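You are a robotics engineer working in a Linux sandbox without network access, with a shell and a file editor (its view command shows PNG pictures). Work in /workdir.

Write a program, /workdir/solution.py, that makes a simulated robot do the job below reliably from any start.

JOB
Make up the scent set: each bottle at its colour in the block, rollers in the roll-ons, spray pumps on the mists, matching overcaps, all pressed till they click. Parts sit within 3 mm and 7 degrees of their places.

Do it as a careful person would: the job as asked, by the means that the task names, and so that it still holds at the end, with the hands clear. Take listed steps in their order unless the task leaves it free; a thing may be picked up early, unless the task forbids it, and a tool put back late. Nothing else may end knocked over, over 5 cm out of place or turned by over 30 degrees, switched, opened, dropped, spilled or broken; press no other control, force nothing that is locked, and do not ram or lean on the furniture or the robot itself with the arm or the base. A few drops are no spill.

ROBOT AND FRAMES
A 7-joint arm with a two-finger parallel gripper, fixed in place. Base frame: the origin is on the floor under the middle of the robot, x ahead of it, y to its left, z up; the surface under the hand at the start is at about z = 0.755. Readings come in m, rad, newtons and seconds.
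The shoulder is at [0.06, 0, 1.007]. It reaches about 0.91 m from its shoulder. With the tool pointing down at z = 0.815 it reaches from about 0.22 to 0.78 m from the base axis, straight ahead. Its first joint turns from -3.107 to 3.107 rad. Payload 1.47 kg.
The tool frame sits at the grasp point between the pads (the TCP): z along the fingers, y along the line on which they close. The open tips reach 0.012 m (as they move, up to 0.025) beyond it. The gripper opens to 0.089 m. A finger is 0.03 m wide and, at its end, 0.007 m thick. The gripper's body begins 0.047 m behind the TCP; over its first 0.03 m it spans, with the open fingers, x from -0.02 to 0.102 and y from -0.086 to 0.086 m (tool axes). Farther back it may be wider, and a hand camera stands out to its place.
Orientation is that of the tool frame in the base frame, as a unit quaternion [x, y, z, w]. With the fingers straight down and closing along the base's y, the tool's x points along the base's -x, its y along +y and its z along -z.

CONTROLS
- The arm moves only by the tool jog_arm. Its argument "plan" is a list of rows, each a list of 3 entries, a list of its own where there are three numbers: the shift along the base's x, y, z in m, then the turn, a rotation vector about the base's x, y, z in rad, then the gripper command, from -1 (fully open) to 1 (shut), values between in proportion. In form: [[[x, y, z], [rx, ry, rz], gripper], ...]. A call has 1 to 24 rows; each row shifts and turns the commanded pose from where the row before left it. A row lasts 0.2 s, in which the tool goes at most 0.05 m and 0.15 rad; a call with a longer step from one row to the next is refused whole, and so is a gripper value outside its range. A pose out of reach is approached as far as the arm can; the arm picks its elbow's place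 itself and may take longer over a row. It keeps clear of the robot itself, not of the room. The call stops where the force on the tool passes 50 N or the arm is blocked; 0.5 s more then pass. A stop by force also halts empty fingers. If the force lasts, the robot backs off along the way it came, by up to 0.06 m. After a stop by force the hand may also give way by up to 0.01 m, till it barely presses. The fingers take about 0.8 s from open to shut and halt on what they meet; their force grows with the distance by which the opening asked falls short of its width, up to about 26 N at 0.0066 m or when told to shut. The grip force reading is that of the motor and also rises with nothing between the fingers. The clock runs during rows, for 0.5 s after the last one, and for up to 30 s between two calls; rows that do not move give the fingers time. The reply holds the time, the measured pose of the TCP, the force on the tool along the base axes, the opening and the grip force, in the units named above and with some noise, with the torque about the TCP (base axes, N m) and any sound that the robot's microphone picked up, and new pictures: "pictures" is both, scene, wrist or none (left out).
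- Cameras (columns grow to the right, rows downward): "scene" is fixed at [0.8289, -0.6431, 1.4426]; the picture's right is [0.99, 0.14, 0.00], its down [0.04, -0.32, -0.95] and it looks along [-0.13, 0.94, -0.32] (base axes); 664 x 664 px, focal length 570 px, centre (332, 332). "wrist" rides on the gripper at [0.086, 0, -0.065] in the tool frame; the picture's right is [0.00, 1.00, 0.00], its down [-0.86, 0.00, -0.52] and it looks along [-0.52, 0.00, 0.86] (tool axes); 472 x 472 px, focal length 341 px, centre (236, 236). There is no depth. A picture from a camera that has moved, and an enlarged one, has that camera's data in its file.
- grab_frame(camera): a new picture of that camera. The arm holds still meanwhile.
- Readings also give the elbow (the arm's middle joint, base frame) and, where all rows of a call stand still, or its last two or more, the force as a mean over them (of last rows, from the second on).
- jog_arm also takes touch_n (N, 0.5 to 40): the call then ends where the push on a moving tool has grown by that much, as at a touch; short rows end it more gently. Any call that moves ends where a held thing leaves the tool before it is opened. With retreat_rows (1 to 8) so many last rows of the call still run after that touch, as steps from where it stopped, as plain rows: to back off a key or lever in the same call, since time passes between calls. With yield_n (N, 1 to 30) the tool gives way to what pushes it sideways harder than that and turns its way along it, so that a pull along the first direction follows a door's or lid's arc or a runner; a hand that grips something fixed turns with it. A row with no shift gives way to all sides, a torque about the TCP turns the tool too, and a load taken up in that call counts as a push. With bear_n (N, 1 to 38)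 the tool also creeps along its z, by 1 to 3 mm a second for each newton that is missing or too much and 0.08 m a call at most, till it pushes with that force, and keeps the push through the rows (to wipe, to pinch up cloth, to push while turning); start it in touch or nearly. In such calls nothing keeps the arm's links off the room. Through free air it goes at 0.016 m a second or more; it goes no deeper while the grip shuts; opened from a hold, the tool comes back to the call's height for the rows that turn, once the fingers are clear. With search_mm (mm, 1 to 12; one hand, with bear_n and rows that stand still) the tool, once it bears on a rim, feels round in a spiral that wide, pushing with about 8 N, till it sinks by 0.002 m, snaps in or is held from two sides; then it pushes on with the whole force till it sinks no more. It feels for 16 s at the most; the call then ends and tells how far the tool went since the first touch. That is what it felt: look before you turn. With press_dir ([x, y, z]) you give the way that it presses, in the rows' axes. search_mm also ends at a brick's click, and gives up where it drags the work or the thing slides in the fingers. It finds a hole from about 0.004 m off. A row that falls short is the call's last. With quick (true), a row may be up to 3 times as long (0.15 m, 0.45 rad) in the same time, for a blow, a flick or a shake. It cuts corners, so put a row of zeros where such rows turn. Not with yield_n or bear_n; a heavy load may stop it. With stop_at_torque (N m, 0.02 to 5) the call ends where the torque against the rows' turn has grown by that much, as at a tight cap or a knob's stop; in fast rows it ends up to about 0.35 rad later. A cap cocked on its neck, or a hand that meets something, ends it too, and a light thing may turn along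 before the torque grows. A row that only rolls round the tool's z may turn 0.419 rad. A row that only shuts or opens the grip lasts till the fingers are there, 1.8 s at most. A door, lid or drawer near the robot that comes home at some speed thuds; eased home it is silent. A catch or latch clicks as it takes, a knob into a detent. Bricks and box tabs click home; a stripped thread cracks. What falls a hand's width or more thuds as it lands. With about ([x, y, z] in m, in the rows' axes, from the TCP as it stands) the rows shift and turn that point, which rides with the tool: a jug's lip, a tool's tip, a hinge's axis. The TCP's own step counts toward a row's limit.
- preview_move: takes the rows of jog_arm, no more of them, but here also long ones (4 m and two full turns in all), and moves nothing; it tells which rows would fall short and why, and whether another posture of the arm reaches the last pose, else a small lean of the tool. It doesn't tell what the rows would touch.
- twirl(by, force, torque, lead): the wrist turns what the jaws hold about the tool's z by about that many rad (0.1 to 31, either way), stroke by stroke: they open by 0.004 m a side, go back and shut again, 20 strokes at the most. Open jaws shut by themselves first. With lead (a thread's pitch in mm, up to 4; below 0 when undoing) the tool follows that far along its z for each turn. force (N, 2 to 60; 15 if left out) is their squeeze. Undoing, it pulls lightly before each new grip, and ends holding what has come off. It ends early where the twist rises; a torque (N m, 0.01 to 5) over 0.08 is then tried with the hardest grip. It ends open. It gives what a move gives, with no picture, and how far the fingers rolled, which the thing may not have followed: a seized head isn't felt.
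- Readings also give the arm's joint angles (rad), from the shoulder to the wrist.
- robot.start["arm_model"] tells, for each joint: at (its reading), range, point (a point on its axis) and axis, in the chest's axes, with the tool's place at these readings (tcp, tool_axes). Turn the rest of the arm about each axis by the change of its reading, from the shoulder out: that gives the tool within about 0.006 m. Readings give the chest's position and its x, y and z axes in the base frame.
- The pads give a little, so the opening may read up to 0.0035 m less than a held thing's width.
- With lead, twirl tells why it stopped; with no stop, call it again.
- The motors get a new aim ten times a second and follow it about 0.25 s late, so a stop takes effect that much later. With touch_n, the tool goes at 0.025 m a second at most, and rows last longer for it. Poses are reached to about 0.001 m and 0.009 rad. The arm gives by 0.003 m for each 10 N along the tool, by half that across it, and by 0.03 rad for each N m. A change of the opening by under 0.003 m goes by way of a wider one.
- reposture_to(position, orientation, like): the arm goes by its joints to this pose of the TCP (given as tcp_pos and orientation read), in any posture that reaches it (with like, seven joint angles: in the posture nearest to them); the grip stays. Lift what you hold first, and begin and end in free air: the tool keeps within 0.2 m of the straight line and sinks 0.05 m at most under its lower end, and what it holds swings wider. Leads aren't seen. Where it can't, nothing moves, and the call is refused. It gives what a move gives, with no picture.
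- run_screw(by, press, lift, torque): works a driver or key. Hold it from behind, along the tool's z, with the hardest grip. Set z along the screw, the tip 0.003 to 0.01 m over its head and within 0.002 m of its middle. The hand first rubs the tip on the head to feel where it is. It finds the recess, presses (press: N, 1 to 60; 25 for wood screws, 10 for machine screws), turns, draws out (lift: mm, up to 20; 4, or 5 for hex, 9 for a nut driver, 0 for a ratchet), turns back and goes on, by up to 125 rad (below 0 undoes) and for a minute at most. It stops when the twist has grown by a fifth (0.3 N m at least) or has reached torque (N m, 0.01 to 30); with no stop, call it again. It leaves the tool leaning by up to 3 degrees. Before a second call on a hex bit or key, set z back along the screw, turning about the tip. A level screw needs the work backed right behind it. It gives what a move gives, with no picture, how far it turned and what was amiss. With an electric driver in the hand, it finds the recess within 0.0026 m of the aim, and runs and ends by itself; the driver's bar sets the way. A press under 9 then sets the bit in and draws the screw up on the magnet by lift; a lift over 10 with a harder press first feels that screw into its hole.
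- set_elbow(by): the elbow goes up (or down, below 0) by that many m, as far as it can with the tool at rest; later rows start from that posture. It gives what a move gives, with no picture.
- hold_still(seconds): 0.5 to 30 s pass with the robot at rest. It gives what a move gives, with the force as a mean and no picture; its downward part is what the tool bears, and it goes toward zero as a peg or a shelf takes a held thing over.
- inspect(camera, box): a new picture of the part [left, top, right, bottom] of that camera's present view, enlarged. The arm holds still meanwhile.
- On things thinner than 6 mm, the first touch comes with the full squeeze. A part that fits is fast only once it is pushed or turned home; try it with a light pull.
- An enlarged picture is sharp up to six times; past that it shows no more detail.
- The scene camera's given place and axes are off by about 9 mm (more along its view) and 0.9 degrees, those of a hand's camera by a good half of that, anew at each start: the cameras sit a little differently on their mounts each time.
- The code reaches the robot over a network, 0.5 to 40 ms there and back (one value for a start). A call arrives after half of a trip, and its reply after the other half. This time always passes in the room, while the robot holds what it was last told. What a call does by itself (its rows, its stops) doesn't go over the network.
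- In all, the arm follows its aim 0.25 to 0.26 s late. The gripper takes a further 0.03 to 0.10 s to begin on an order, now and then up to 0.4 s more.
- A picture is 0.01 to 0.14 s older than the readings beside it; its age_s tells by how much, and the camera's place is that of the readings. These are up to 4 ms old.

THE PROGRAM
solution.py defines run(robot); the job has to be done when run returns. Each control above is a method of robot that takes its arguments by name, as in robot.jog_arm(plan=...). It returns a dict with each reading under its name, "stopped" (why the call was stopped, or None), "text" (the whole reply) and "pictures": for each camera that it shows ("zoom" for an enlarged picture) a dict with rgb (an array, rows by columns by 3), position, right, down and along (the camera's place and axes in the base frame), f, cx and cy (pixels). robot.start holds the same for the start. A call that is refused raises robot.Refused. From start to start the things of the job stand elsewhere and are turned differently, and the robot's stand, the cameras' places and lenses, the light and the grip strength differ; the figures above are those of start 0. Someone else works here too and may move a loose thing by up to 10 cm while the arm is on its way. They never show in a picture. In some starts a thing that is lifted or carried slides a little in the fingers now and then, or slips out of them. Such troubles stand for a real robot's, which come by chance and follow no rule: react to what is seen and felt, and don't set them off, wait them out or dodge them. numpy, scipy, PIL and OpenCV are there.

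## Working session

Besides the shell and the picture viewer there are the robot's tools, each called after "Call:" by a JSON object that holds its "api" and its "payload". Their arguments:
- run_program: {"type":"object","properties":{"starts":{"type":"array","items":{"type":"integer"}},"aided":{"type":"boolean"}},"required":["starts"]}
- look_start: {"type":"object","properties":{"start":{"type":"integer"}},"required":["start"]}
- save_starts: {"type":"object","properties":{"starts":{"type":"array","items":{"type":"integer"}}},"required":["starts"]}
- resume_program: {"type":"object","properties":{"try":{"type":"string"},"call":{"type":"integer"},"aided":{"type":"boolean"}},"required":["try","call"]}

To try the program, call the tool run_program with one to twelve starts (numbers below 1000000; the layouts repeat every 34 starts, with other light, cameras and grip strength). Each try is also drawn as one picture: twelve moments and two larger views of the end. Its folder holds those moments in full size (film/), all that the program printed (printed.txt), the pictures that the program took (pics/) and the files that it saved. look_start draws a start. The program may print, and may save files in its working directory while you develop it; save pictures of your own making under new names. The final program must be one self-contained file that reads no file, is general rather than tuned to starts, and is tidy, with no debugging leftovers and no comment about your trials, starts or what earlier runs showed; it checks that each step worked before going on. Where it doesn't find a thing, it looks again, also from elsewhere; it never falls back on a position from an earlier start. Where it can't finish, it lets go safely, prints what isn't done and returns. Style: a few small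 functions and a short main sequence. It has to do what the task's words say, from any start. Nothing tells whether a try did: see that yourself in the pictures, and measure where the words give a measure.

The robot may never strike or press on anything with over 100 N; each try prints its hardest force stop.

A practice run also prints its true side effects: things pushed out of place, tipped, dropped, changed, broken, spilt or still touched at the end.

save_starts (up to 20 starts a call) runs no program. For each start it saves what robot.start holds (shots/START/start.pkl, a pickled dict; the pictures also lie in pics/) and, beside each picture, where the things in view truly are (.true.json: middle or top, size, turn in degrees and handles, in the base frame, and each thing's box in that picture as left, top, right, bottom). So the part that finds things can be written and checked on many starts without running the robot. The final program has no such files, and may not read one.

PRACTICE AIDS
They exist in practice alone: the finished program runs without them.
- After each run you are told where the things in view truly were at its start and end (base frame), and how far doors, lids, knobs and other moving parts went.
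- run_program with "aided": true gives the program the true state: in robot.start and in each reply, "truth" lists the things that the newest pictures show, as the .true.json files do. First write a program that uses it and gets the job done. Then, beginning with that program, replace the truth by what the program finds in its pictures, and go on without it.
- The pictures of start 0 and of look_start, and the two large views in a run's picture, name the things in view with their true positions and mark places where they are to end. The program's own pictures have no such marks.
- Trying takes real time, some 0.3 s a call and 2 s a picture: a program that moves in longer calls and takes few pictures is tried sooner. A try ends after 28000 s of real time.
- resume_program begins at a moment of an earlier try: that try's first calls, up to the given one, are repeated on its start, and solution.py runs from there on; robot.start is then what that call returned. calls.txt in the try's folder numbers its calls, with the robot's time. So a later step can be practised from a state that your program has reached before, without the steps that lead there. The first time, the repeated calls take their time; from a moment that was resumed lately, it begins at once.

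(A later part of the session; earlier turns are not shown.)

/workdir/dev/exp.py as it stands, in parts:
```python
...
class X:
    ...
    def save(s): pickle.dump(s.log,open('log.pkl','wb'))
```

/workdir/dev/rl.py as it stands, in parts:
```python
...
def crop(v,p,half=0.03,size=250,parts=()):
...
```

Call:
{"api": "run_program", "payload": {"starts": [204,240,245,247,249,251,255,256,257,258,260,271]}}

```text
start 204: the program ran to its end; ended at 1153 s after 825 calls; force stops 0; side effects: none; picture: runs/017_start204/film.png
truly, at the start (base frame, m): walnut scent block middle [0.376, 0.459, 0.768], turned -39.0 degrees; pink scent bottle middle [0.132, 0.656, 0.794], turned 108.0 degrees; blue scent bottle middle [0.222, 0.436, 0.785], turned 60.0 degrees; yellow scent bottle middle [0.235, 0.706, 0.794], turned 112.0 degrees; purple scent bottle middle [0.182, 0.488, 0.785], turned 106.0 degrees; green scent bottle middle [0.024, 0.643, 0.785], turned -49.0 degrees; roller ball plug middle [0.346, 0.331, 0.767], turned -105.0 degrees; spray pump middle [0.528, 0.11, 0.764], turned 17.0 degrees; roller ball plug middle [0.717, 0.279, 0.762], turned 3.0 degrees; spray pump middle [0.622, 0.082, 0.765], turned -69.0 degrees; roller ball plug middle [0.509, 0.454, 0.767], turned -120.0 degrees; pink overcap middle [0.629, 0.196, 0.78], turned 63.0 degrees; blue overcap middle [0.554, 0.316, 0.782], turned -130.0 degrees; yellow overcap middle [0.679, 0.164, 0.78], turned -44.0 degrees; purple overcap middle [0.624, 0.321, 0.773], turned 73.0 degrees; green overcap middle [0.573, 0.243, 0.78], turned -49.0 degrees
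truly, at the end (base frame, m): walnut scent block middle [0.376, 0.459, 0.768], turned -39.0 degrees; pink scent bottle middle [0.307, 0.533, 0.794], turned 77.0 degrees; blue scent bottle middle [0.346, 0.501, 0.794], turned 100.0 degrees; yellow scent bottle middle [0.384, 0.469, 0.794], turned 97.0 degrees; purple scent bottle middle [0.423, 0.437, 0.794], turned 17.0 degrees; green scent bottle middle [0.461, 0.405, 0.794], turned -95.0 degrees; pink overcap middle [0.307, 0.533, 0.829], turned 152.0 degrees; blue overcap middle [0.346, 0.501, 0.831], turned -72.0 degrees; yellow overcap middle [0.384, 0.469, 0.829], turned 47.0 degrees; purple overcap middle [0.423, 0.437, 0.831], turned 29.0 degrees; green overcap middle [0.461, 0.405, 0.829], turned -78.0 degrees; small funnel middle [0.449, 0.598, 0.78], turned -45.0 degrees; kitchen scale tare button middle [0.59, 0.441, 0.774], slid to -0.0 (shut 0.0, open 0.002); kitchen scale middle [0.611, 0.541, 0.764], turned -45.0 degrees; lab beaker middle [0.693, 0.389, 0.802], turned -45.0 degrees; broken old cap middle [0.53, 0.686, 0.763], turned -45.0 degrees
truly, parts that move: kitchen scale tare button slides from 0 (shut) to 2 (open) mm: -0 at the start, -0 to -0 on the way, -0 at the end

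start 240: the program ran to its end; ended at 980 s after 696 calls; force stops 0; side effects: none; picture: runs/017_start240/film.png
truly, at the start (base frame, m): walnut scent block middle [0.378, 0.444, 0.768], turned -13.0 degrees; pink scent bottle middle [0.24, 0.676, 0.794], turned 114.0 degrees; blue scent bottle middle [0.196, 0.509, 0.785], turned 67.0 degrees; yellow scent bottle middle [0.289, 0.623, 0.794], turned -20.0 degrees; purple scent bottle middle [0.092, 0.599, 0.785], turned -150.0 degrees; green scent bottle middle [0.13, 0.77, 0.785], turned -113.0 degrees; roller ball plug middle [0.624, 0.357, 0.767], turned 77.0 degrees; spray pump middle [0.579, 0.156, 0.773], turned -162.0 degrees; roller ball plug middle [0.57, 0.085, 0.767], turned 150.0 degrees; spray pump middle [0.626, 0.113, 0.773], turned 120.0 degrees; roller ball plug middle [0.459, 0.202, 0.767], turned -154.0 degrees; pink overcap middle [0.645, 0.221, 0.78], turned -45.0 degrees; blue overcap middle [0.478, 0.35, 0.767], turned 50.0 degrees; yellow overcap middle [0.694, 0.172, 0.78], turned -22.0 degrees; purple overcap middle [0.572, 0.381, 0.773], turned -132.0 degrees; green overcap middle [0.64, 0.292, 0.771], turned -22.0 degrees
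truly, at the end (base frame, m): walnut scent block middle [0.378, 0.444, 0.768], turned -13.0 degrees; pink scent bottle middle [0.283, 0.478, 0.794], turned 99.0 degrees; blue scent bottle middle [0.331, 0.466, 0.794], turned 7.0 degrees; yellow scent bottle middle [0.381, 0.456, 0.794], turned -35.0 degrees; purple scent bottle middle [0.429, 0.446, 0.794], turned 134.0 degrees; green scent bottle middle [0.478, 0.434, 0.794], turned 156.0 degrees; pink overcap middle [0.283, 0.478, 0.829], turned -30.0 degrees; blue overcap middle [0.331, 0.466, 0.831], turned -60.0 degrees; yellow overcap middle [0.381, 0.456, 0.829], turned -7.0 degrees; purple overcap middle [0.429, 0.446, 0.831], turned -161.0 degrees; green overcap middle [0.478, 0.434, 0.829], turned -37.0 degrees; small funnel middle [0.449, 0.598, 0.78], turned -45.0 degrees; scent bottle board middle [0.211, 0.64, 0.762], turned -52.0 degrees; kitchen scale tare button middle [0.59, 0.441, 0.774], slid to -0.0 (shut 0.0, open 0.002); empty spare bottle middle [0.328, 0.711, 0.79], turned -5.0 degrees; empty spare bottle middle [0.386, 0.711, 0.79], turned 115.0 degrees
truly, parts that move: kitchen scale tare button slides from 0 (shut) to 2 (open) mm: -0 at the start, -0 to -0 on the way, -0 at the end

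start 245: the program ran to its end; ended at 872 s after 632 calls; force stops 0; side effects: none; picture: runs/017_start245/film.png
truly, at the start (base frame, m): walnut scent block middle [0.402, 0.382, 0.768], turned -39.0 degrees; pink scent bottle middle [0.219, 0.62, 0.794], turned -48.0 degrees; blue scent bottle middle [0.308, 0.341, 0.785], turned -58.0 degrees; yellow scent bottle middle [0.228, 0.573, 0.794], turned 55.0 degrees; purple scent bottle middle [0.097, 0.549, 0.785], turned -174.0 degrees; green scent bottle middle [0.133, 0.518, 0.785], turned 43.0 degrees; roller ball plug middle [0.367, 0.302, 0.767], turned 79.0 degrees; spray pump middle [0.581, 0.075, 0.766], turned -66.0 degrees; roller ball plug middle [0.485, 0.148, 0.767], turned 163.0 degrees; spray pump middle [0.606, 0.06, 0.77], turned -22.0 degrees; roller ball plug middle [0.577, 0.0, 0.767], turned -45.0 degrees; pink overcap middle [0.69, 0.186, 0.771], turned 64.0 degrees; blue overcap middle [0.621, 0.283, 0.773], turned -68.0 degrees; yellow overcap middle [0.68, 0.115, 0.78], turned -45.0 degrees; purple overcap middle [0.574, 0.221, 0.782], turned -45.0 degrees; green overcap middle [0.609, 0.186, 0.78], turned -45.0 degrees
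truly, at the end (base frame, m): walnut scent block middle [0.402, 0.382, 0.768], turned -39.0 degrees; pink scent bottle middle [0.332, 0.456, 0.794], turned -62.0 degrees; blue scent bottle middle [0.371, 0.424, 0.794], turned 2.0 degrees; yellow scent bottle middle [0.409, 0.392, 0.794], turned 24.0 degrees; purple scent bottle middle [0.449, 0.36, 0.794], turned 81.0 degrees; green scent bottle middle [0.487, 0.329, 0.794], turned -3.0 degrees; pink overcap middle [0.332, 0.456, 0.829], turned 169.0 degrees; blue overcap middle [0.371, 0.424, 0.831], turned 21.0 degrees; yellow overcap middle [0.409, 0.392, 0.829], turned 45.0 degrees; purple overcap middle [0.449, 0.36, 0.831], turned -15.0 degrees; green overcap middle [0.487, 0.329, 0.829], turned -75.0 degrees; small funnel middle [0.449, 0.527, 0.78], turned -45.0 degrees; empty spare bottle middle [0.328, 0.64, 0.79], turned -5.0 degrees; scent bottle board middle [0.219, 0.573, 0.762], turned -48.0 degrees; empty spare bottle middle [0.386, 0.64, 0.79], turned 115.0 degrees; bottle rack middle [0.357, 0.64, 0.766], turned -45.0 degrees

start 247: the program ran to its end; ended at 1345 s after 954 calls; force stops 0; side effects: none; picture: runs/017_start247/film.png
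truly, at the start (base frame, m): walnut scent block middle [0.44, 0.397, 0.768], turned -46.0 degrees; pink scent bottle middle [0.263, 0.64, 0.794], turned -46.0 degrees; blue scent bottle middle [0.363, 0.336, 0.785], turned -174.0 degrees; yellow scent bottle middle [0.312, 0.59, 0.794], turned -46.0 degrees; purple scent bottle middle [0.205, 0.463, 0.785], turned 7.0 degrees; green scent bottle middle [0.124, 0.567, 0.785], turned 8.0 degrees; roller ball plug middle [0.589, 0.356, 0.767], turned 98.0 degrees; spray pump middle [0.67, 0.105, 0.8], turned -45.0 degrees; roller ball plug middle [0.469, 0.23, 0.767], turned -114.0 degrees; spray pump middle [0.624, 0.033, 0.764], turned -51.0 degrees; roller ball plug middle [0.787, 0.038, 0.767], turned -167.0 degrees; pink overcap middle [0.716, 0.15, 0.78], turned -45.0 degrees; blue overcap middle [0.575, 0.306, 0.767], turned 46.0 degrees; yellow overcap middle [0.759, 0.132, 0.78], turned 103.0 degrees; purple overcap middle [0.688, 0.292, 0.773], turned 10.0 degrees; green overcap middle [0.68, 0.186, 0.78], turned -45.0 degrees
truly, at the end (base frame, m): walnut scent block middle [0.44, 0.397, 0.768], turned -46.0 degrees; pink scent bottle middle [0.38, 0.478, 0.794], turned -61.0 degrees; blue scent bottle middle [0.415, 0.442, 0.794], turned -112.0 degrees; yellow scent bottle middle [0.449, 0.405, 0.794], turned -62.0 degrees; purple scent bottle middle [0.484, 0.369, 0.794], turned 22.0 degrees; green scent bottle middle [0.518, 0.333, 0.794], turned -97.0 degrees; pink overcap middle [0.38, 0.478, 0.829], turned 45.0 degrees; blue overcap middle [0.415, 0.442, 0.831], turned -73.0 degrees; yellow overcap middle [0.449, 0.405, 0.829], turned -168.0 degrees; purple overcap middle [0.484, 0.369,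 0.831], turned 85.0 degrees; green overcap middle [0.518, 0.333, 0.829], turned 15.0 degrees; small funnel middle [0.52, 0.527, 0.78], turned -45.0 degrees; empty spare bottle middle [0.398, 0.64, 0.79], turned -5.0 degrees; empty spare bottle middle [0.457, 0.64, 0.79], turned 115.0 degrees; bottle rack middle [0.428, 0.64, 0.766], turned -45.0 degrees; scent bottle board middle [0.264, 0.593, 0.762], turned -46.0 degrees
Setback: the roller is no longer where it was.
Setback: the fingers met something on the way.
Setback: the fingers met something on the way.
Setback: the overcap did not go in.

start 249: the program ran to its end; ended at 838 s after 607 calls; force stops 0; side effects: none; picture: runs/017_start249/film.png
truly, at the start (base frame, m): walnut scent block middle [0.453, 0.371, 0.768], turned -52.0 degrees; pink scent bottle middle [0.234, 0.633, 0.794], turned -74.0 degrees; blue scent bottle middle [0.238, 0.386, 0.785], turned -92.0 degrees; yellow scent bottle middle [0.251, 0.586, 0.794], turned -42.0 degrees; purple scent bottle middle [0.107, 0.509, 0.785], turned -103.0 degrees; green scent bottle middle [0.13, 0.608, 0.794], turned -42.0 degrees; roller ball plug middle [0.443, 0.172, 0.767], turned -69.0 degrees; spray pump middle [0.583, 0.038, 0.764], turned -126.0 degrees; roller ball plug middle [0.532, 0.062, 0.767], turned 66.0 degrees; spray pump middle [0.662, -0.049, 0.764], turned 57.0 degrees; roller ball plug middle [0.498, 0.099, 0.767], turned 47.0 degrees; pink overcap middle [0.667, 0.1, 0.78], turned -114.0 degrees; blue overcap middle [0.574, 0.221, 0.782], turned -45.0 degrees; yellow overcap middle [0.786, 0.07, 0.771], turned 115.0 degrees; purple overcap middle [0.7, 0.207, 0.773], turned 92.0 degrees;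 green overcap middle [0.645, 0.15, 0.78], turned -45.0 degrees
truly, at the end (base frame, m): walnut scent block middle [0.453, 0.371, 0.768], turned -52.0 degrees; pink scent bottle middle [0.402, 0.459, 0.794], turned -89.0 degrees; blue scent bottle middle [0.433, 0.418, 0.794], turned -47.0 degrees; yellow scent bottle middle [0.463, 0.379, 0.794], turned -72.0 degrees; purple scent bottle middle [0.494, 0.339, 0.794], turned -102.0 degrees; green scent bottle middle [0.524, 0.3, 0.794], turned -102.0 degrees; pink overcap middle [0.402, 0.459, 0.829], turned -39.0 degrees; blue overcap middle [0.433, 0.418, 0.831], turned 0.0 degrees; yellow overcap middle [0.463, 0.379, 0.829], turned -140.0 degrees; purple overcap middle [0.494, 0.339, 0.831], turned 152.0 degrees; green overcap middle [0.524, 0.3, 0.829], turned 15.0 degrees; small funnel middle [0.484, 0.492, 0.78], turned -45.0 degrees; kitchen scale tare button middle [0.625, 0.335, 0.774], slid to -0.0 (shut 0.0, open 0.002); kitchen scale middle [0.647, 0.435, 0.764], turned -45.0 degrees; empty spare bottle middle [0.421, 0.605, 0.79], turned 115.0 degrees; broken old cap middle [0.565, 0.58, 0.763], turned -45.0 degrees
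truly, parts that move: kitchen scale tare button slides from 0 (shut) to 2 (open) mm: -0 at the start, -0 to -0 on the way, -0 at the end

start 251: the program ran to its end; ended at 961 s after 686 calls; force stops 0; side effects: none; picture: runs/017_start251/film.png
truly, at the start (base frame, m): walnut scent block middle [0.406, 0.468, 0.768], turned -33.0 degrees; pink scent bottle middle [0.27, 0.761, 0.767], turned -47.0 degrees; blue scent bottle middle [0.197, 0.547, 0.785], turned -168.0 degrees; yellow scent bottle middle [0.25, 0.666, 0.794], turned -147.0 degrees; purple scent bottle middle [0.172, 0.653, 0.794], turned -26.0 degrees; green scent bottle middle [0.089, 0.667, 0.785], turned 117.0 degrees; roller ball plug middle [0.763, 0.265, 0.767], turned 157.0 degrees; spray pump middle [0.619, 0.214, 0.773], turned 179.0 degrees; roller ball plug middle [0.714, 0.106, 0.767], turned 62.0 degrees; spray pump middle [0.596, 0.137, 0.764], turned -40.0 degrees; roller ball plug middle [0.47, 0.268, 0.767], turned -102.0 degrees; pink overcap middle [0.706, 0.307, 0.767], turned 128.0 degrees; blue overcap middle [0.588, 0.434, 0.773], turned -137.0 degrees; yellow overcap middle [0.709, 0.202, 0.78], turned -77.0 degrees; purple overcap middle [0.647, 0.406, 0.773], turned 19.0 degrees; green overcap middle [0.633, 0.279, 0.78], turned 114.0 degrees
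truly, at the end (base frame, m): walnut scent block middle [0.406, 0.468, 0.768], turned -33.0 degrees; pink scent bottle middle [0.33, 0.533, 0.794], turned -32.0 degrees; blue scent bottle middle [0.371, 0.506, 0.794], turned 116.0 degrees; yellow scent bottle middle [0.413, 0.478, 0.794], turned -162.0 degrees; purple scent bottle middle [0.455, 0.45, 0.794], turned -100.0 degrees; green scent bottle middle [0.497, 0.423, 0.794], turned 27.0 degrees; pink overcap middle [0.33, 0.533, 0.829], turned 120.0 degrees; blue overcap middle [0.371, 0.506, 0.831], turned -63.0 degrees; yellow overcap middle [0.413, 0.478, 0.829], turned 12.0 degrees; purple overcap middle [0.455, 0.45, 0.831], turned -27.0 degrees; green overcap middle [0.497, 0.423, 0.829], turned 84.0 degrees; scent bottle board middle [0.238, 0.66, 0.762], turned -44.0 degrees; small funnel middle [0.484, 0.633, 0.78], turned -45.0 degrees; empty spare bottle middle [0.364, 0.745, 0.79], turned -5.0 degrees; empty spare bottle middle [0.422, 0.746, 0.79], turned 115.0 degrees; bottle rack middle [0.393, 0.746, 0.766], turned -45.0 degrees

start 255: the program ran to its end; ended at 840 s after 614 calls; force stops 0; side effects: none; picture: runs/017_start255/film.png
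truly, at the start (base frame, m): walnut scent block middle [0.415, 0.397, 0.768], turned 157.0 degrees; pink scent bottle middle [0.26, 0.672, 0.785], turned 167.0 degrees; blue scent bottle middle [0.255, 0.474, 0.785], turned 54.0 degrees; yellow scent bottle middle [0.263, 0.557, 0.794], turned 171.0 degrees; purple scent bottle middle [0.145, 0.52, 0.794], turned -150.0 degrees; green scent bottle middle [0.123, 0.579, 0.794], turned 135.0 degrees; roller ball plug middle [0.763, 0.072, 0.767], turned 177.0 degrees; spray pump middle [0.56, 0.1, 0.764], turned -139.0 degrees; roller ball plug middle [0.291, 0.363, 0.767], turned -88.0 degrees; spray pump middle [0.606, 0.065, 0.764], turned 128.0 degrees; roller ball plug middle [0.789, 0.1, 0.767], turned -168.0 degrees; pink overcap middle [0.667, 0.185, 0.78], turned -134.0 degrees; blue overcap middle [0.604, 0.344, 0.773], turned 55.0 degrees; yellow overcap middle [0.716, 0.15, 0.78], turned -45.0 degrees; purple overcap middle [0.682, 0.294, 0.773], turned -110.0 degrees; green overcap middle [0.645, 0.221, 0.78], turned -45.0 degrees
truly, at the end (base frame, m): walnut scent block middle [0.415, 0.397, 0.768], turned 157.0 degrees; pink scent bottle middle [0.503, 0.348, 0.794], turned 137.0 degrees; blue scent bottle middle [0.457, 0.368, 0.794], turned -22.0 degrees; yellow scent bottle middle [0.41, 0.387, 0.794], turned 143.0 degrees; purple scent bottle middle [0.365, 0.406, 0.794], turned 151.0 degrees; green scent bottle middle [0.318, 0.425, 0.794], turned 59.0 degrees; pink overcap middle [0.503, 0.348, 0.829], turned -59.0 degrees; blue overcap middle [0.457, 0.368, 0.831], turned 11.0 degrees; yellow overcap middle [0.41, 0.387, 0.829], turned -60.0 degrees; purple overcap middle [0.365,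 0.406, 0.831], turned -140.0 degrees; green overcap middle [0.318, 0.425, 0.829], turned -45.0 degrees; kitchen scale tare button middle [0.625, 0.406, 0.774], slid to -0.0 (shut 0.0, open 0.002); small funnel middle [0.484, 0.562, 0.78], turned -45.0 degrees; kitchen scale middle [0.647, 0.506, 0.764], turned -45.0 degrees; closure board middle [0.622, 0.198, 0.782], turned -45.0 degrees; lab beaker middle [0.728, 0.354, 0.802], turned -45.0 degrees
truly, parts that move: kitchen scale tare button slides from 0 (shut) to 2 (open) mm: -0 at the start, -0 to -0 on the way, -0 at the end

start 256: the program ran to its end; ended at 1142 s after 825 calls; force stops 0; side effects: none; picture: runs/017_start256/film.png
truly, at the start (base frame, m): walnut scent block middle [0.292, 0.446, 0.768], turned -46.0 degrees; pink scent bottle middle [0.181, 0.716, 0.776], turned -178.0 degrees; blue scent bottle middle [0.174, 0.56, 0.794], turned 99.0 degrees; yellow scent bottle middle [0.189, 0.633, 0.794], turned 120.0 degrees; purple scent bottle middle [0.105, 0.494, 0.785], turned -161.0 degrees; green scent bottle middle [0.039, 0.776, 0.785], turned -58.0 degrees; roller ball plug middle [0.671, 0.135, 0.767], turned 2.0 degrees; spray pump middle [0.479, 0.16, 0.773], turned 168.0 degrees; roller ball plug middle [0.425, 0.439, 0.767], turned 68.0 degrees; spray pump middle [0.511, 0.066, 0.764], turned 54.0 degrees; roller ball plug middle [0.598, 0.301, 0.767], turned -42.0 degrees; pink overcap middle [0.583, 0.231, 0.78], turned -33.0 degrees; blue overcap middle [0.454, 0.314, 0.782], turned 170.0 degrees; yellow overcap middle [0.585, 0.171, 0.78], turned -46.0 degrees; purple overcap middle [0.555, 0.353, 0.773], turned 27.0 degrees; green overcap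 middle [0.559, 0.31, 0.767], turned -45.0 degrees
truly, at the end (base frame, m): walnut scent block middle [0.292, 0.446, 0.768], turned -46.0 degrees; pink scent bottle middle [0.231, 0.526, 0.794], turned 162.0 degrees; blue scent bottle middle [0.266, 0.489, 0.794], turned 136.0 degrees; yellow scent bottle middle [0.3, 0.454, 0.794], turned 105.0 degrees; purple scent bottle middle [0.335, 0.418, 0.794], turned -148.0 degrees; green scent bottle middle [0.37, 0.382, 0.794], turned -25.0 degrees; pink overcap middle [0.231, 0.526, 0.829], turned 42.0 degrees; blue overcap middle [0.266, 0.489, 0.831], turned -152.0 degrees; yellow overcap middle [0.3, 0.454, 0.829], turned 29.0 degrees; purple overcap middle [0.335, 0.418, 0.831], turned -138.0 degrees; green overcap middle [0.37, 0.382, 0.829], turned 56.0 degrees; kitchen scale tare button middle [0.519, 0.441, 0.774], slid to -0.0 (shut 0.0, open 0.002); closure board middle [0.517, 0.233, 0.782], turned -45.0 degrees; lab beaker middle [0.622, 0.389, 0.802], turned -45.0 degrees; small funnel middle [0.378, 0.598, 0.78], turned -45.0 degrees; kitchen scale middle [0.541, 0.541, 0.764], turned -45.0 degrees
truly, parts that move: kitchen scale tare button slides from 0 (shut) to 2 (open) mm: -0 at the start, -0 to -0 on the way, -0 at the end
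Setback: the overcap is no longer where it was.

start 257: the program ran to its end; ended at 822 s after 610 calls; force stops 0; side effects: none; picture: runs/017_start257/film.png
truly, at the start (base frame, m): walnut scent block middle [0.37, 0.386, 0.768], turned 104.0 degrees; pink scent bottle middle [0.22, 0.657, 0.785], turned 121.0 degrees; blue scent bottle middle [0.169, 0.412, 0.785], turned 35.0 degrees; yellow scent bottle middle [0.294, 0.595, 0.775], turned 51.0 degrees; purple scent bottle middle [0.158, 0.474, 0.785], turned 123.0 degrees; green scent bottle middle [0.042, 0.629, 0.785], turned -96.0 degrees; roller ball plug middle [0.578, 0.229, 0.776], turned -131.0 degrees; spray pump middle [0.6, 0.105, 0.8], turned -45.0 degrees; roller ball plug middle [0.541, 0.332, 0.767], turned -68.0 degrees; spray pump middle [0.616, 0.05, 0.773], turned 47.0 degrees; roller ball plug middle [0.615, -0.01, 0.767], turned 83.0 degrees; pink overcap middle [0.686, 0.175, 0.771], turned 120.0 degrees; blue overcap middle [0.539, 0.256, 0.782], turned -45.0 degrees; yellow overcap middle [0.655, 0.135, 0.78], turned 54.0 degrees; purple overcap middle [0.614, 0.295, 0.773], turned -154.0 degrees; green overcap middle [0.609, 0.186, 0.78], turned -45.0 degrees
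truly, at the end (base frame, m): walnut scent block middle [0.37, 0.386, 0.768], turned 104.0 degrees; pink scent bottle middle [0.381, 0.285, 0.794], turned 121.0 degrees; blue scent bottle middle [0.37, 0.334, 0.794], turned 6.0 degrees; yellow scent bottle middle [0.358, 0.382, 0.794], turned 0.0 degrees; pink overcap middle [0.381, 0.285, 0.829], turned 180.0 degrees; blue overcap middle [0.37, 0.334, 0.831], turned -31.0 degrees; yellow overcap middle [0.358, 0.382, 0.829], turned 115.0 degrees; purple overcap middle [0.346, 0.431, 0.831], turned -111.0 degrees; kitchen scale tare button middle [0.59, 0.371, 0.774], slid to -0.0 (shut 0.0, open 0.002); closure board middle [0.586, 0.162, 0.782], turned -45.0 degrees; small funnel middle [0.449, 0.527, 0.78], turned -45.0 degrees; kitchen scale middle [0.611, 0.47, 0.764], turned -45.0 degrees; lab beaker middle [0.693, 0.318, 0.802], turned -45.0 degrees; scent bottle board middle [0.184, 0.566, 0.762], turned -45.0 degrees; empty spare bottle middle [0.386, 0.64, 0.79], turned 115.0 degrees; bottle rack middle [0.357, 0.64, 0.766], turned -45.0 degrees
truly, parts that move: kitchen scale tare button slides from 0 (shut) to 2 (open) mm: -0 at the start, -0 to -0 on the way, -0 at the end

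start 258: the program ran to its end; ended at 988 s after 748 calls; force stops 0; side effects: none; picture: runs/017_start258/film.png
truly, at the start (base frame, m): walnut scent block middle [0.298, 0.508, 0.768], turned -48.0 degrees; pink scent bottle middle [0.052, 0.737, 0.794], turned 161.0 degrees; blue scent bottle middle [-0.017, 0.601, 0.785], turned 0.0 degrees; yellow scent bottle middle [0.169, 0.675, 0.794], turned -40.0 degrees; purple scent bottle middle [0.03, 0.652, 0.794], turned -148.0 degrees; green scent bottle middle [-0.041, 0.75, 0.785], turned -33.0 degrees; roller ball plug middle [0.649, 0.141, 0.767], turned 113.0 degrees; spray pump middle [0.419, 0.151, 0.764], turned -164.0 degrees; roller ball plug middle [0.198, 0.427, 0.767], turned 64.0 degrees; spray pump middle [0.493, 0.12, 0.764], turned 25.0 degrees; roller ball plug middle [0.559, 0.341, 0.767], turned 105.0 degrees; pink overcap middle [0.515, 0.216, 0.78], turned 74.0 degrees; blue overcap middle [0.473, 0.411, 0.773], turned 49.0 degrees; yellow overcap middle [0.609, 0.263, 0.771], turned -159.0 degrees; purple overcap middle [0.425, 0.354, 0.782], turned 19.0 degrees; green overcap middle [0.524, 0.368, 0.771], turned 125.0 degrees
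truly, at the end (base frame, m): walnut scent block middle [0.298, 0.508, 0.768], turned -48.0 degrees; pink scent bottle middle [0.24, 0.591, 0.794], turned 146.0 degrees; blue scent bottle middle [0.274, 0.553, 0.794], turned 14.0 degrees; yellow scent bottle middle [0.308, 0.516, 0.794], turned -9.0 degrees; purple scent bottle middle [0.341, 0.479, 0.794], turned -177.0 degrees; green scent bottle middle [0.373, 0.442, 0.794], turned -17.0 degrees; pink overcap middle [0.24, 0.591, 0.829], turned 119.0 degrees; blue overcap middle [0.274, 0.553, 0.831], turned 94.0 degrees; yellow overcap middle [0.308, 0.516, 0.829], turned -98.0 degrees; purple overcap middle [0.341, 0.479, 0.831], turned 48.0 degrees; green overcap middle [0.373, 0.442, 0.829], turned 139.0 degrees; kitchen scale tare button middle [0.483, 0.477, 0.774], slid to -0.0 (shut 0.0, open 0.002); lab beaker middle [0.587, 0.424, 0.802], turned -45.0 degrees; small funnel middle [0.343, 0.633, 0.78], turned -45.0 degrees; kitchen scale middle [0.505, 0.576, 0.764], turned -45.0 degrees; closure board middle [0.477, 0.268, 0.782], turned -46.0 degrees
truly, parts that move: kitchen scale tare button slides from 0 (shut) to 2 (open) mm: -0 at the start, -0 to -0 on the way, -0 at the end; dropper teat slides from 0 (shut) to 2 (open) mm: -0 at the start, -0 to -0 on the way, -0 at the end; stir knob turns from 0 (shut) to 180 (open) degrees: 0 at the start, 0 to 0 on the way, 0 at the end
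Setback: the overcap is no longer where it was.

start 260: the program ran to its end; ended at 1093 s after 805 calls; force stops 0; side effects: none; picture: runs/017_start260/film.png
truly, at the start (base frame, m): walnut scent block middle [0.394, 0.389, 0.768], turned -40.0 degrees; pink scent bottle middle [0.254, 0.629, 0.785], turned 167.0 degrees; blue scent bottle middle [0.133, 0.475, 0.785], turned 32.0 degrees; yellow scent bottle middle [0.27, 0.569, 0.794], turned 159.0 degrees; purple scent bottle middle [0.128, 0.549, 0.794], turned -123.0 degrees; green scent bottle middle [0.021, 0.593, 0.785], turned -163.0 degrees; roller ball plug middle [0.521, 0.054, 0.767], turned 135.0 degrees; spray pump middle [0.624, 0.075, 0.773], turned -42.0 degrees; roller ball plug middle [0.659, 0.203, 0.767], turned 89.0 degrees; spray pump middle [0.59, 0.014, 0.765], turned -59.0 degrees; roller ball plug middle [0.508, 0.201, 0.776], turned 167.0 degrees; pink overcap middle [0.608, 0.148, 0.78], turned 95.0 degrees; blue overcap middle [0.559, 0.311, 0.773], turned 57.0 degrees; yellow overcap middle [0.748, 0.108, 0.771], turned -145.0 degrees; purple overcap middle [0.598, 0.276, 0.773], turned 6.0 degrees; green overcap middle [0.631, 0.237, 0.771], turned -92.0 degrees
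truly, at the end (base frame, m): walnut scent block middle [0.394, 0.389, 0.768], turned -40.0 degrees; pink scent bottle middle [0.326, 0.463, 0.794], turned -149.0 degrees; blue scent bottle middle [0.364, 0.431, 0.794], turned 63.0 degrees; yellow scent bottle middle [0.402, 0.398, 0.794], turned 129.0 degrees; purple scent bottle middle [0.44, 0.366, 0.794], turned 131.0 degrees; green scent bottle middle [0.478, 0.333, 0.794], turned 91.0 degrees; pink overcap middle [0.326, 0.463, 0.829], turned -177.0 degrees; blue overcap middle [0.364, 0.431, 0.831], turned 131.0 degrees; yellow overcap middle [0.402, 0.398, 0.829], turned -159.0 degrees; purple overcap middle [0.44, 0.366, 0.831], turned 34.0 degrees; green overcap middle [0.478, 0.333, 0.829], turned -137.0 degrees; kitchen scale tare button middle [0.59, 0.371, 0.774], slid to -0.0 (shut 0.0, open 0.002); kitchen scale middle [0.611, 0.47, 0.764], turned -45.0 degrees; lab beaker middle [0.693, 0.318, 0.802], turned -45.0 degrees; small funnel middle [0.449, 0.527, 0.78], turned -45.0 degrees; closure board middle [0.588, 0.135, 0.782], turned -45.0 degrees
truly, parts that move: kitchen scale tare button slides from 0 (shut) to 2 (open) mm: -0 at the start, -0 to -0 on the way, -0 at the end
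Setback: the overcap is no longer where it was.

start 271: the program ran to its end; ended at 1001 s after 718 calls; force stops 0; side effects: none; picture: runs/017_start271/film.png
truly, at the start (base frame, m): walnut scent block middle [0.396, 0.403, 0.768], turned -44.0 degrees; pink scent bottle middle [0.178, 0.68, 0.785], turned -49.0 degrees; blue scent bottle middle [0.271, 0.341, 0.785], turned -41.0 degrees; yellow scent bottle middle [0.261, 0.598, 0.785], turned 44.0 degrees; purple scent bottle middle [0.088, 0.537, 0.794], turned 135.0 degrees; green scent bottle middle [0.064, 0.603, 0.794], turned -81.0 degrees; roller ball plug middle [0.361, 0.309, 0.767], turned 168.0 degrees; spray pump middle [0.596, 0.127, 0.773], turned 128.0 degrees; roller ball plug middle [0.604, 0.292, 0.767], turned 25.0 degrees; spray pump middle [0.651, 0.055, 0.773], turned -54.0 degrees; roller ball plug middle [0.431, 0.161, 0.767], turned -89.0 degrees; pink overcap middle [0.672, 0.213, 0.767], turned -39.0 degrees; blue overcap middle [0.559, 0.321, 0.773], turned -20.0 degrees; yellow overcap middle [0.723, 0.15, 0.771], turned 163.0 degrees; purple overcap middle [0.653, 0.261, 0.773], turned -48.0 degrees; green overcap middle [0.609, 0.186, 0.78], turned -45.0 degrees
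truly, at the end (base frame, m): walnut scent block middle [0.396, 0.403, 0.768], turned -44.0 degrees; pink scent bottle middle [0.332, 0.481, 0.794], turned -20.0 degrees; blue scent bottle middle [0.368, 0.447, 0.794], turned -41.0 degrees; yellow scent bottle middle [0.404, 0.412, 0.794], turned 73.0 degrees; purple scent bottle middle [0.44, 0.377, 0.794], turned 89.0 degrees; green scent bottle middle [0.477, 0.342, 0.794], turned -82.0 degrees; pink overcap middle [0.332, 0.481, 0.829], turned -60.0 degrees; blue overcap middle [0.368, 0.447, 0.831], turned 25.0 degrees; yellow overcap middle [0.404, 0.412, 0.829], turned -92.0 degrees; purple overcap middle [0.44, 0.377, 0.831], turned -108.0 degrees; green overcap middle [0.477, 0.342, 0.829], turned 31.0 degrees; empty spare bottle middle [0.328, 0.64, 0.79], turned -5.0 degrees; small funnel middle [0.449, 0.527, 0.78], turned -45.0 degrees; empty spare bottle middle [0.386, 0.64, 0.79], turned 115.0 degrees; bottle rack middle [0.357, 0.64, 0.766], turned -45.0 degrees; empty spare bottle middle [0.298, 0.669, 0.79], turned -45.0 degrees
```

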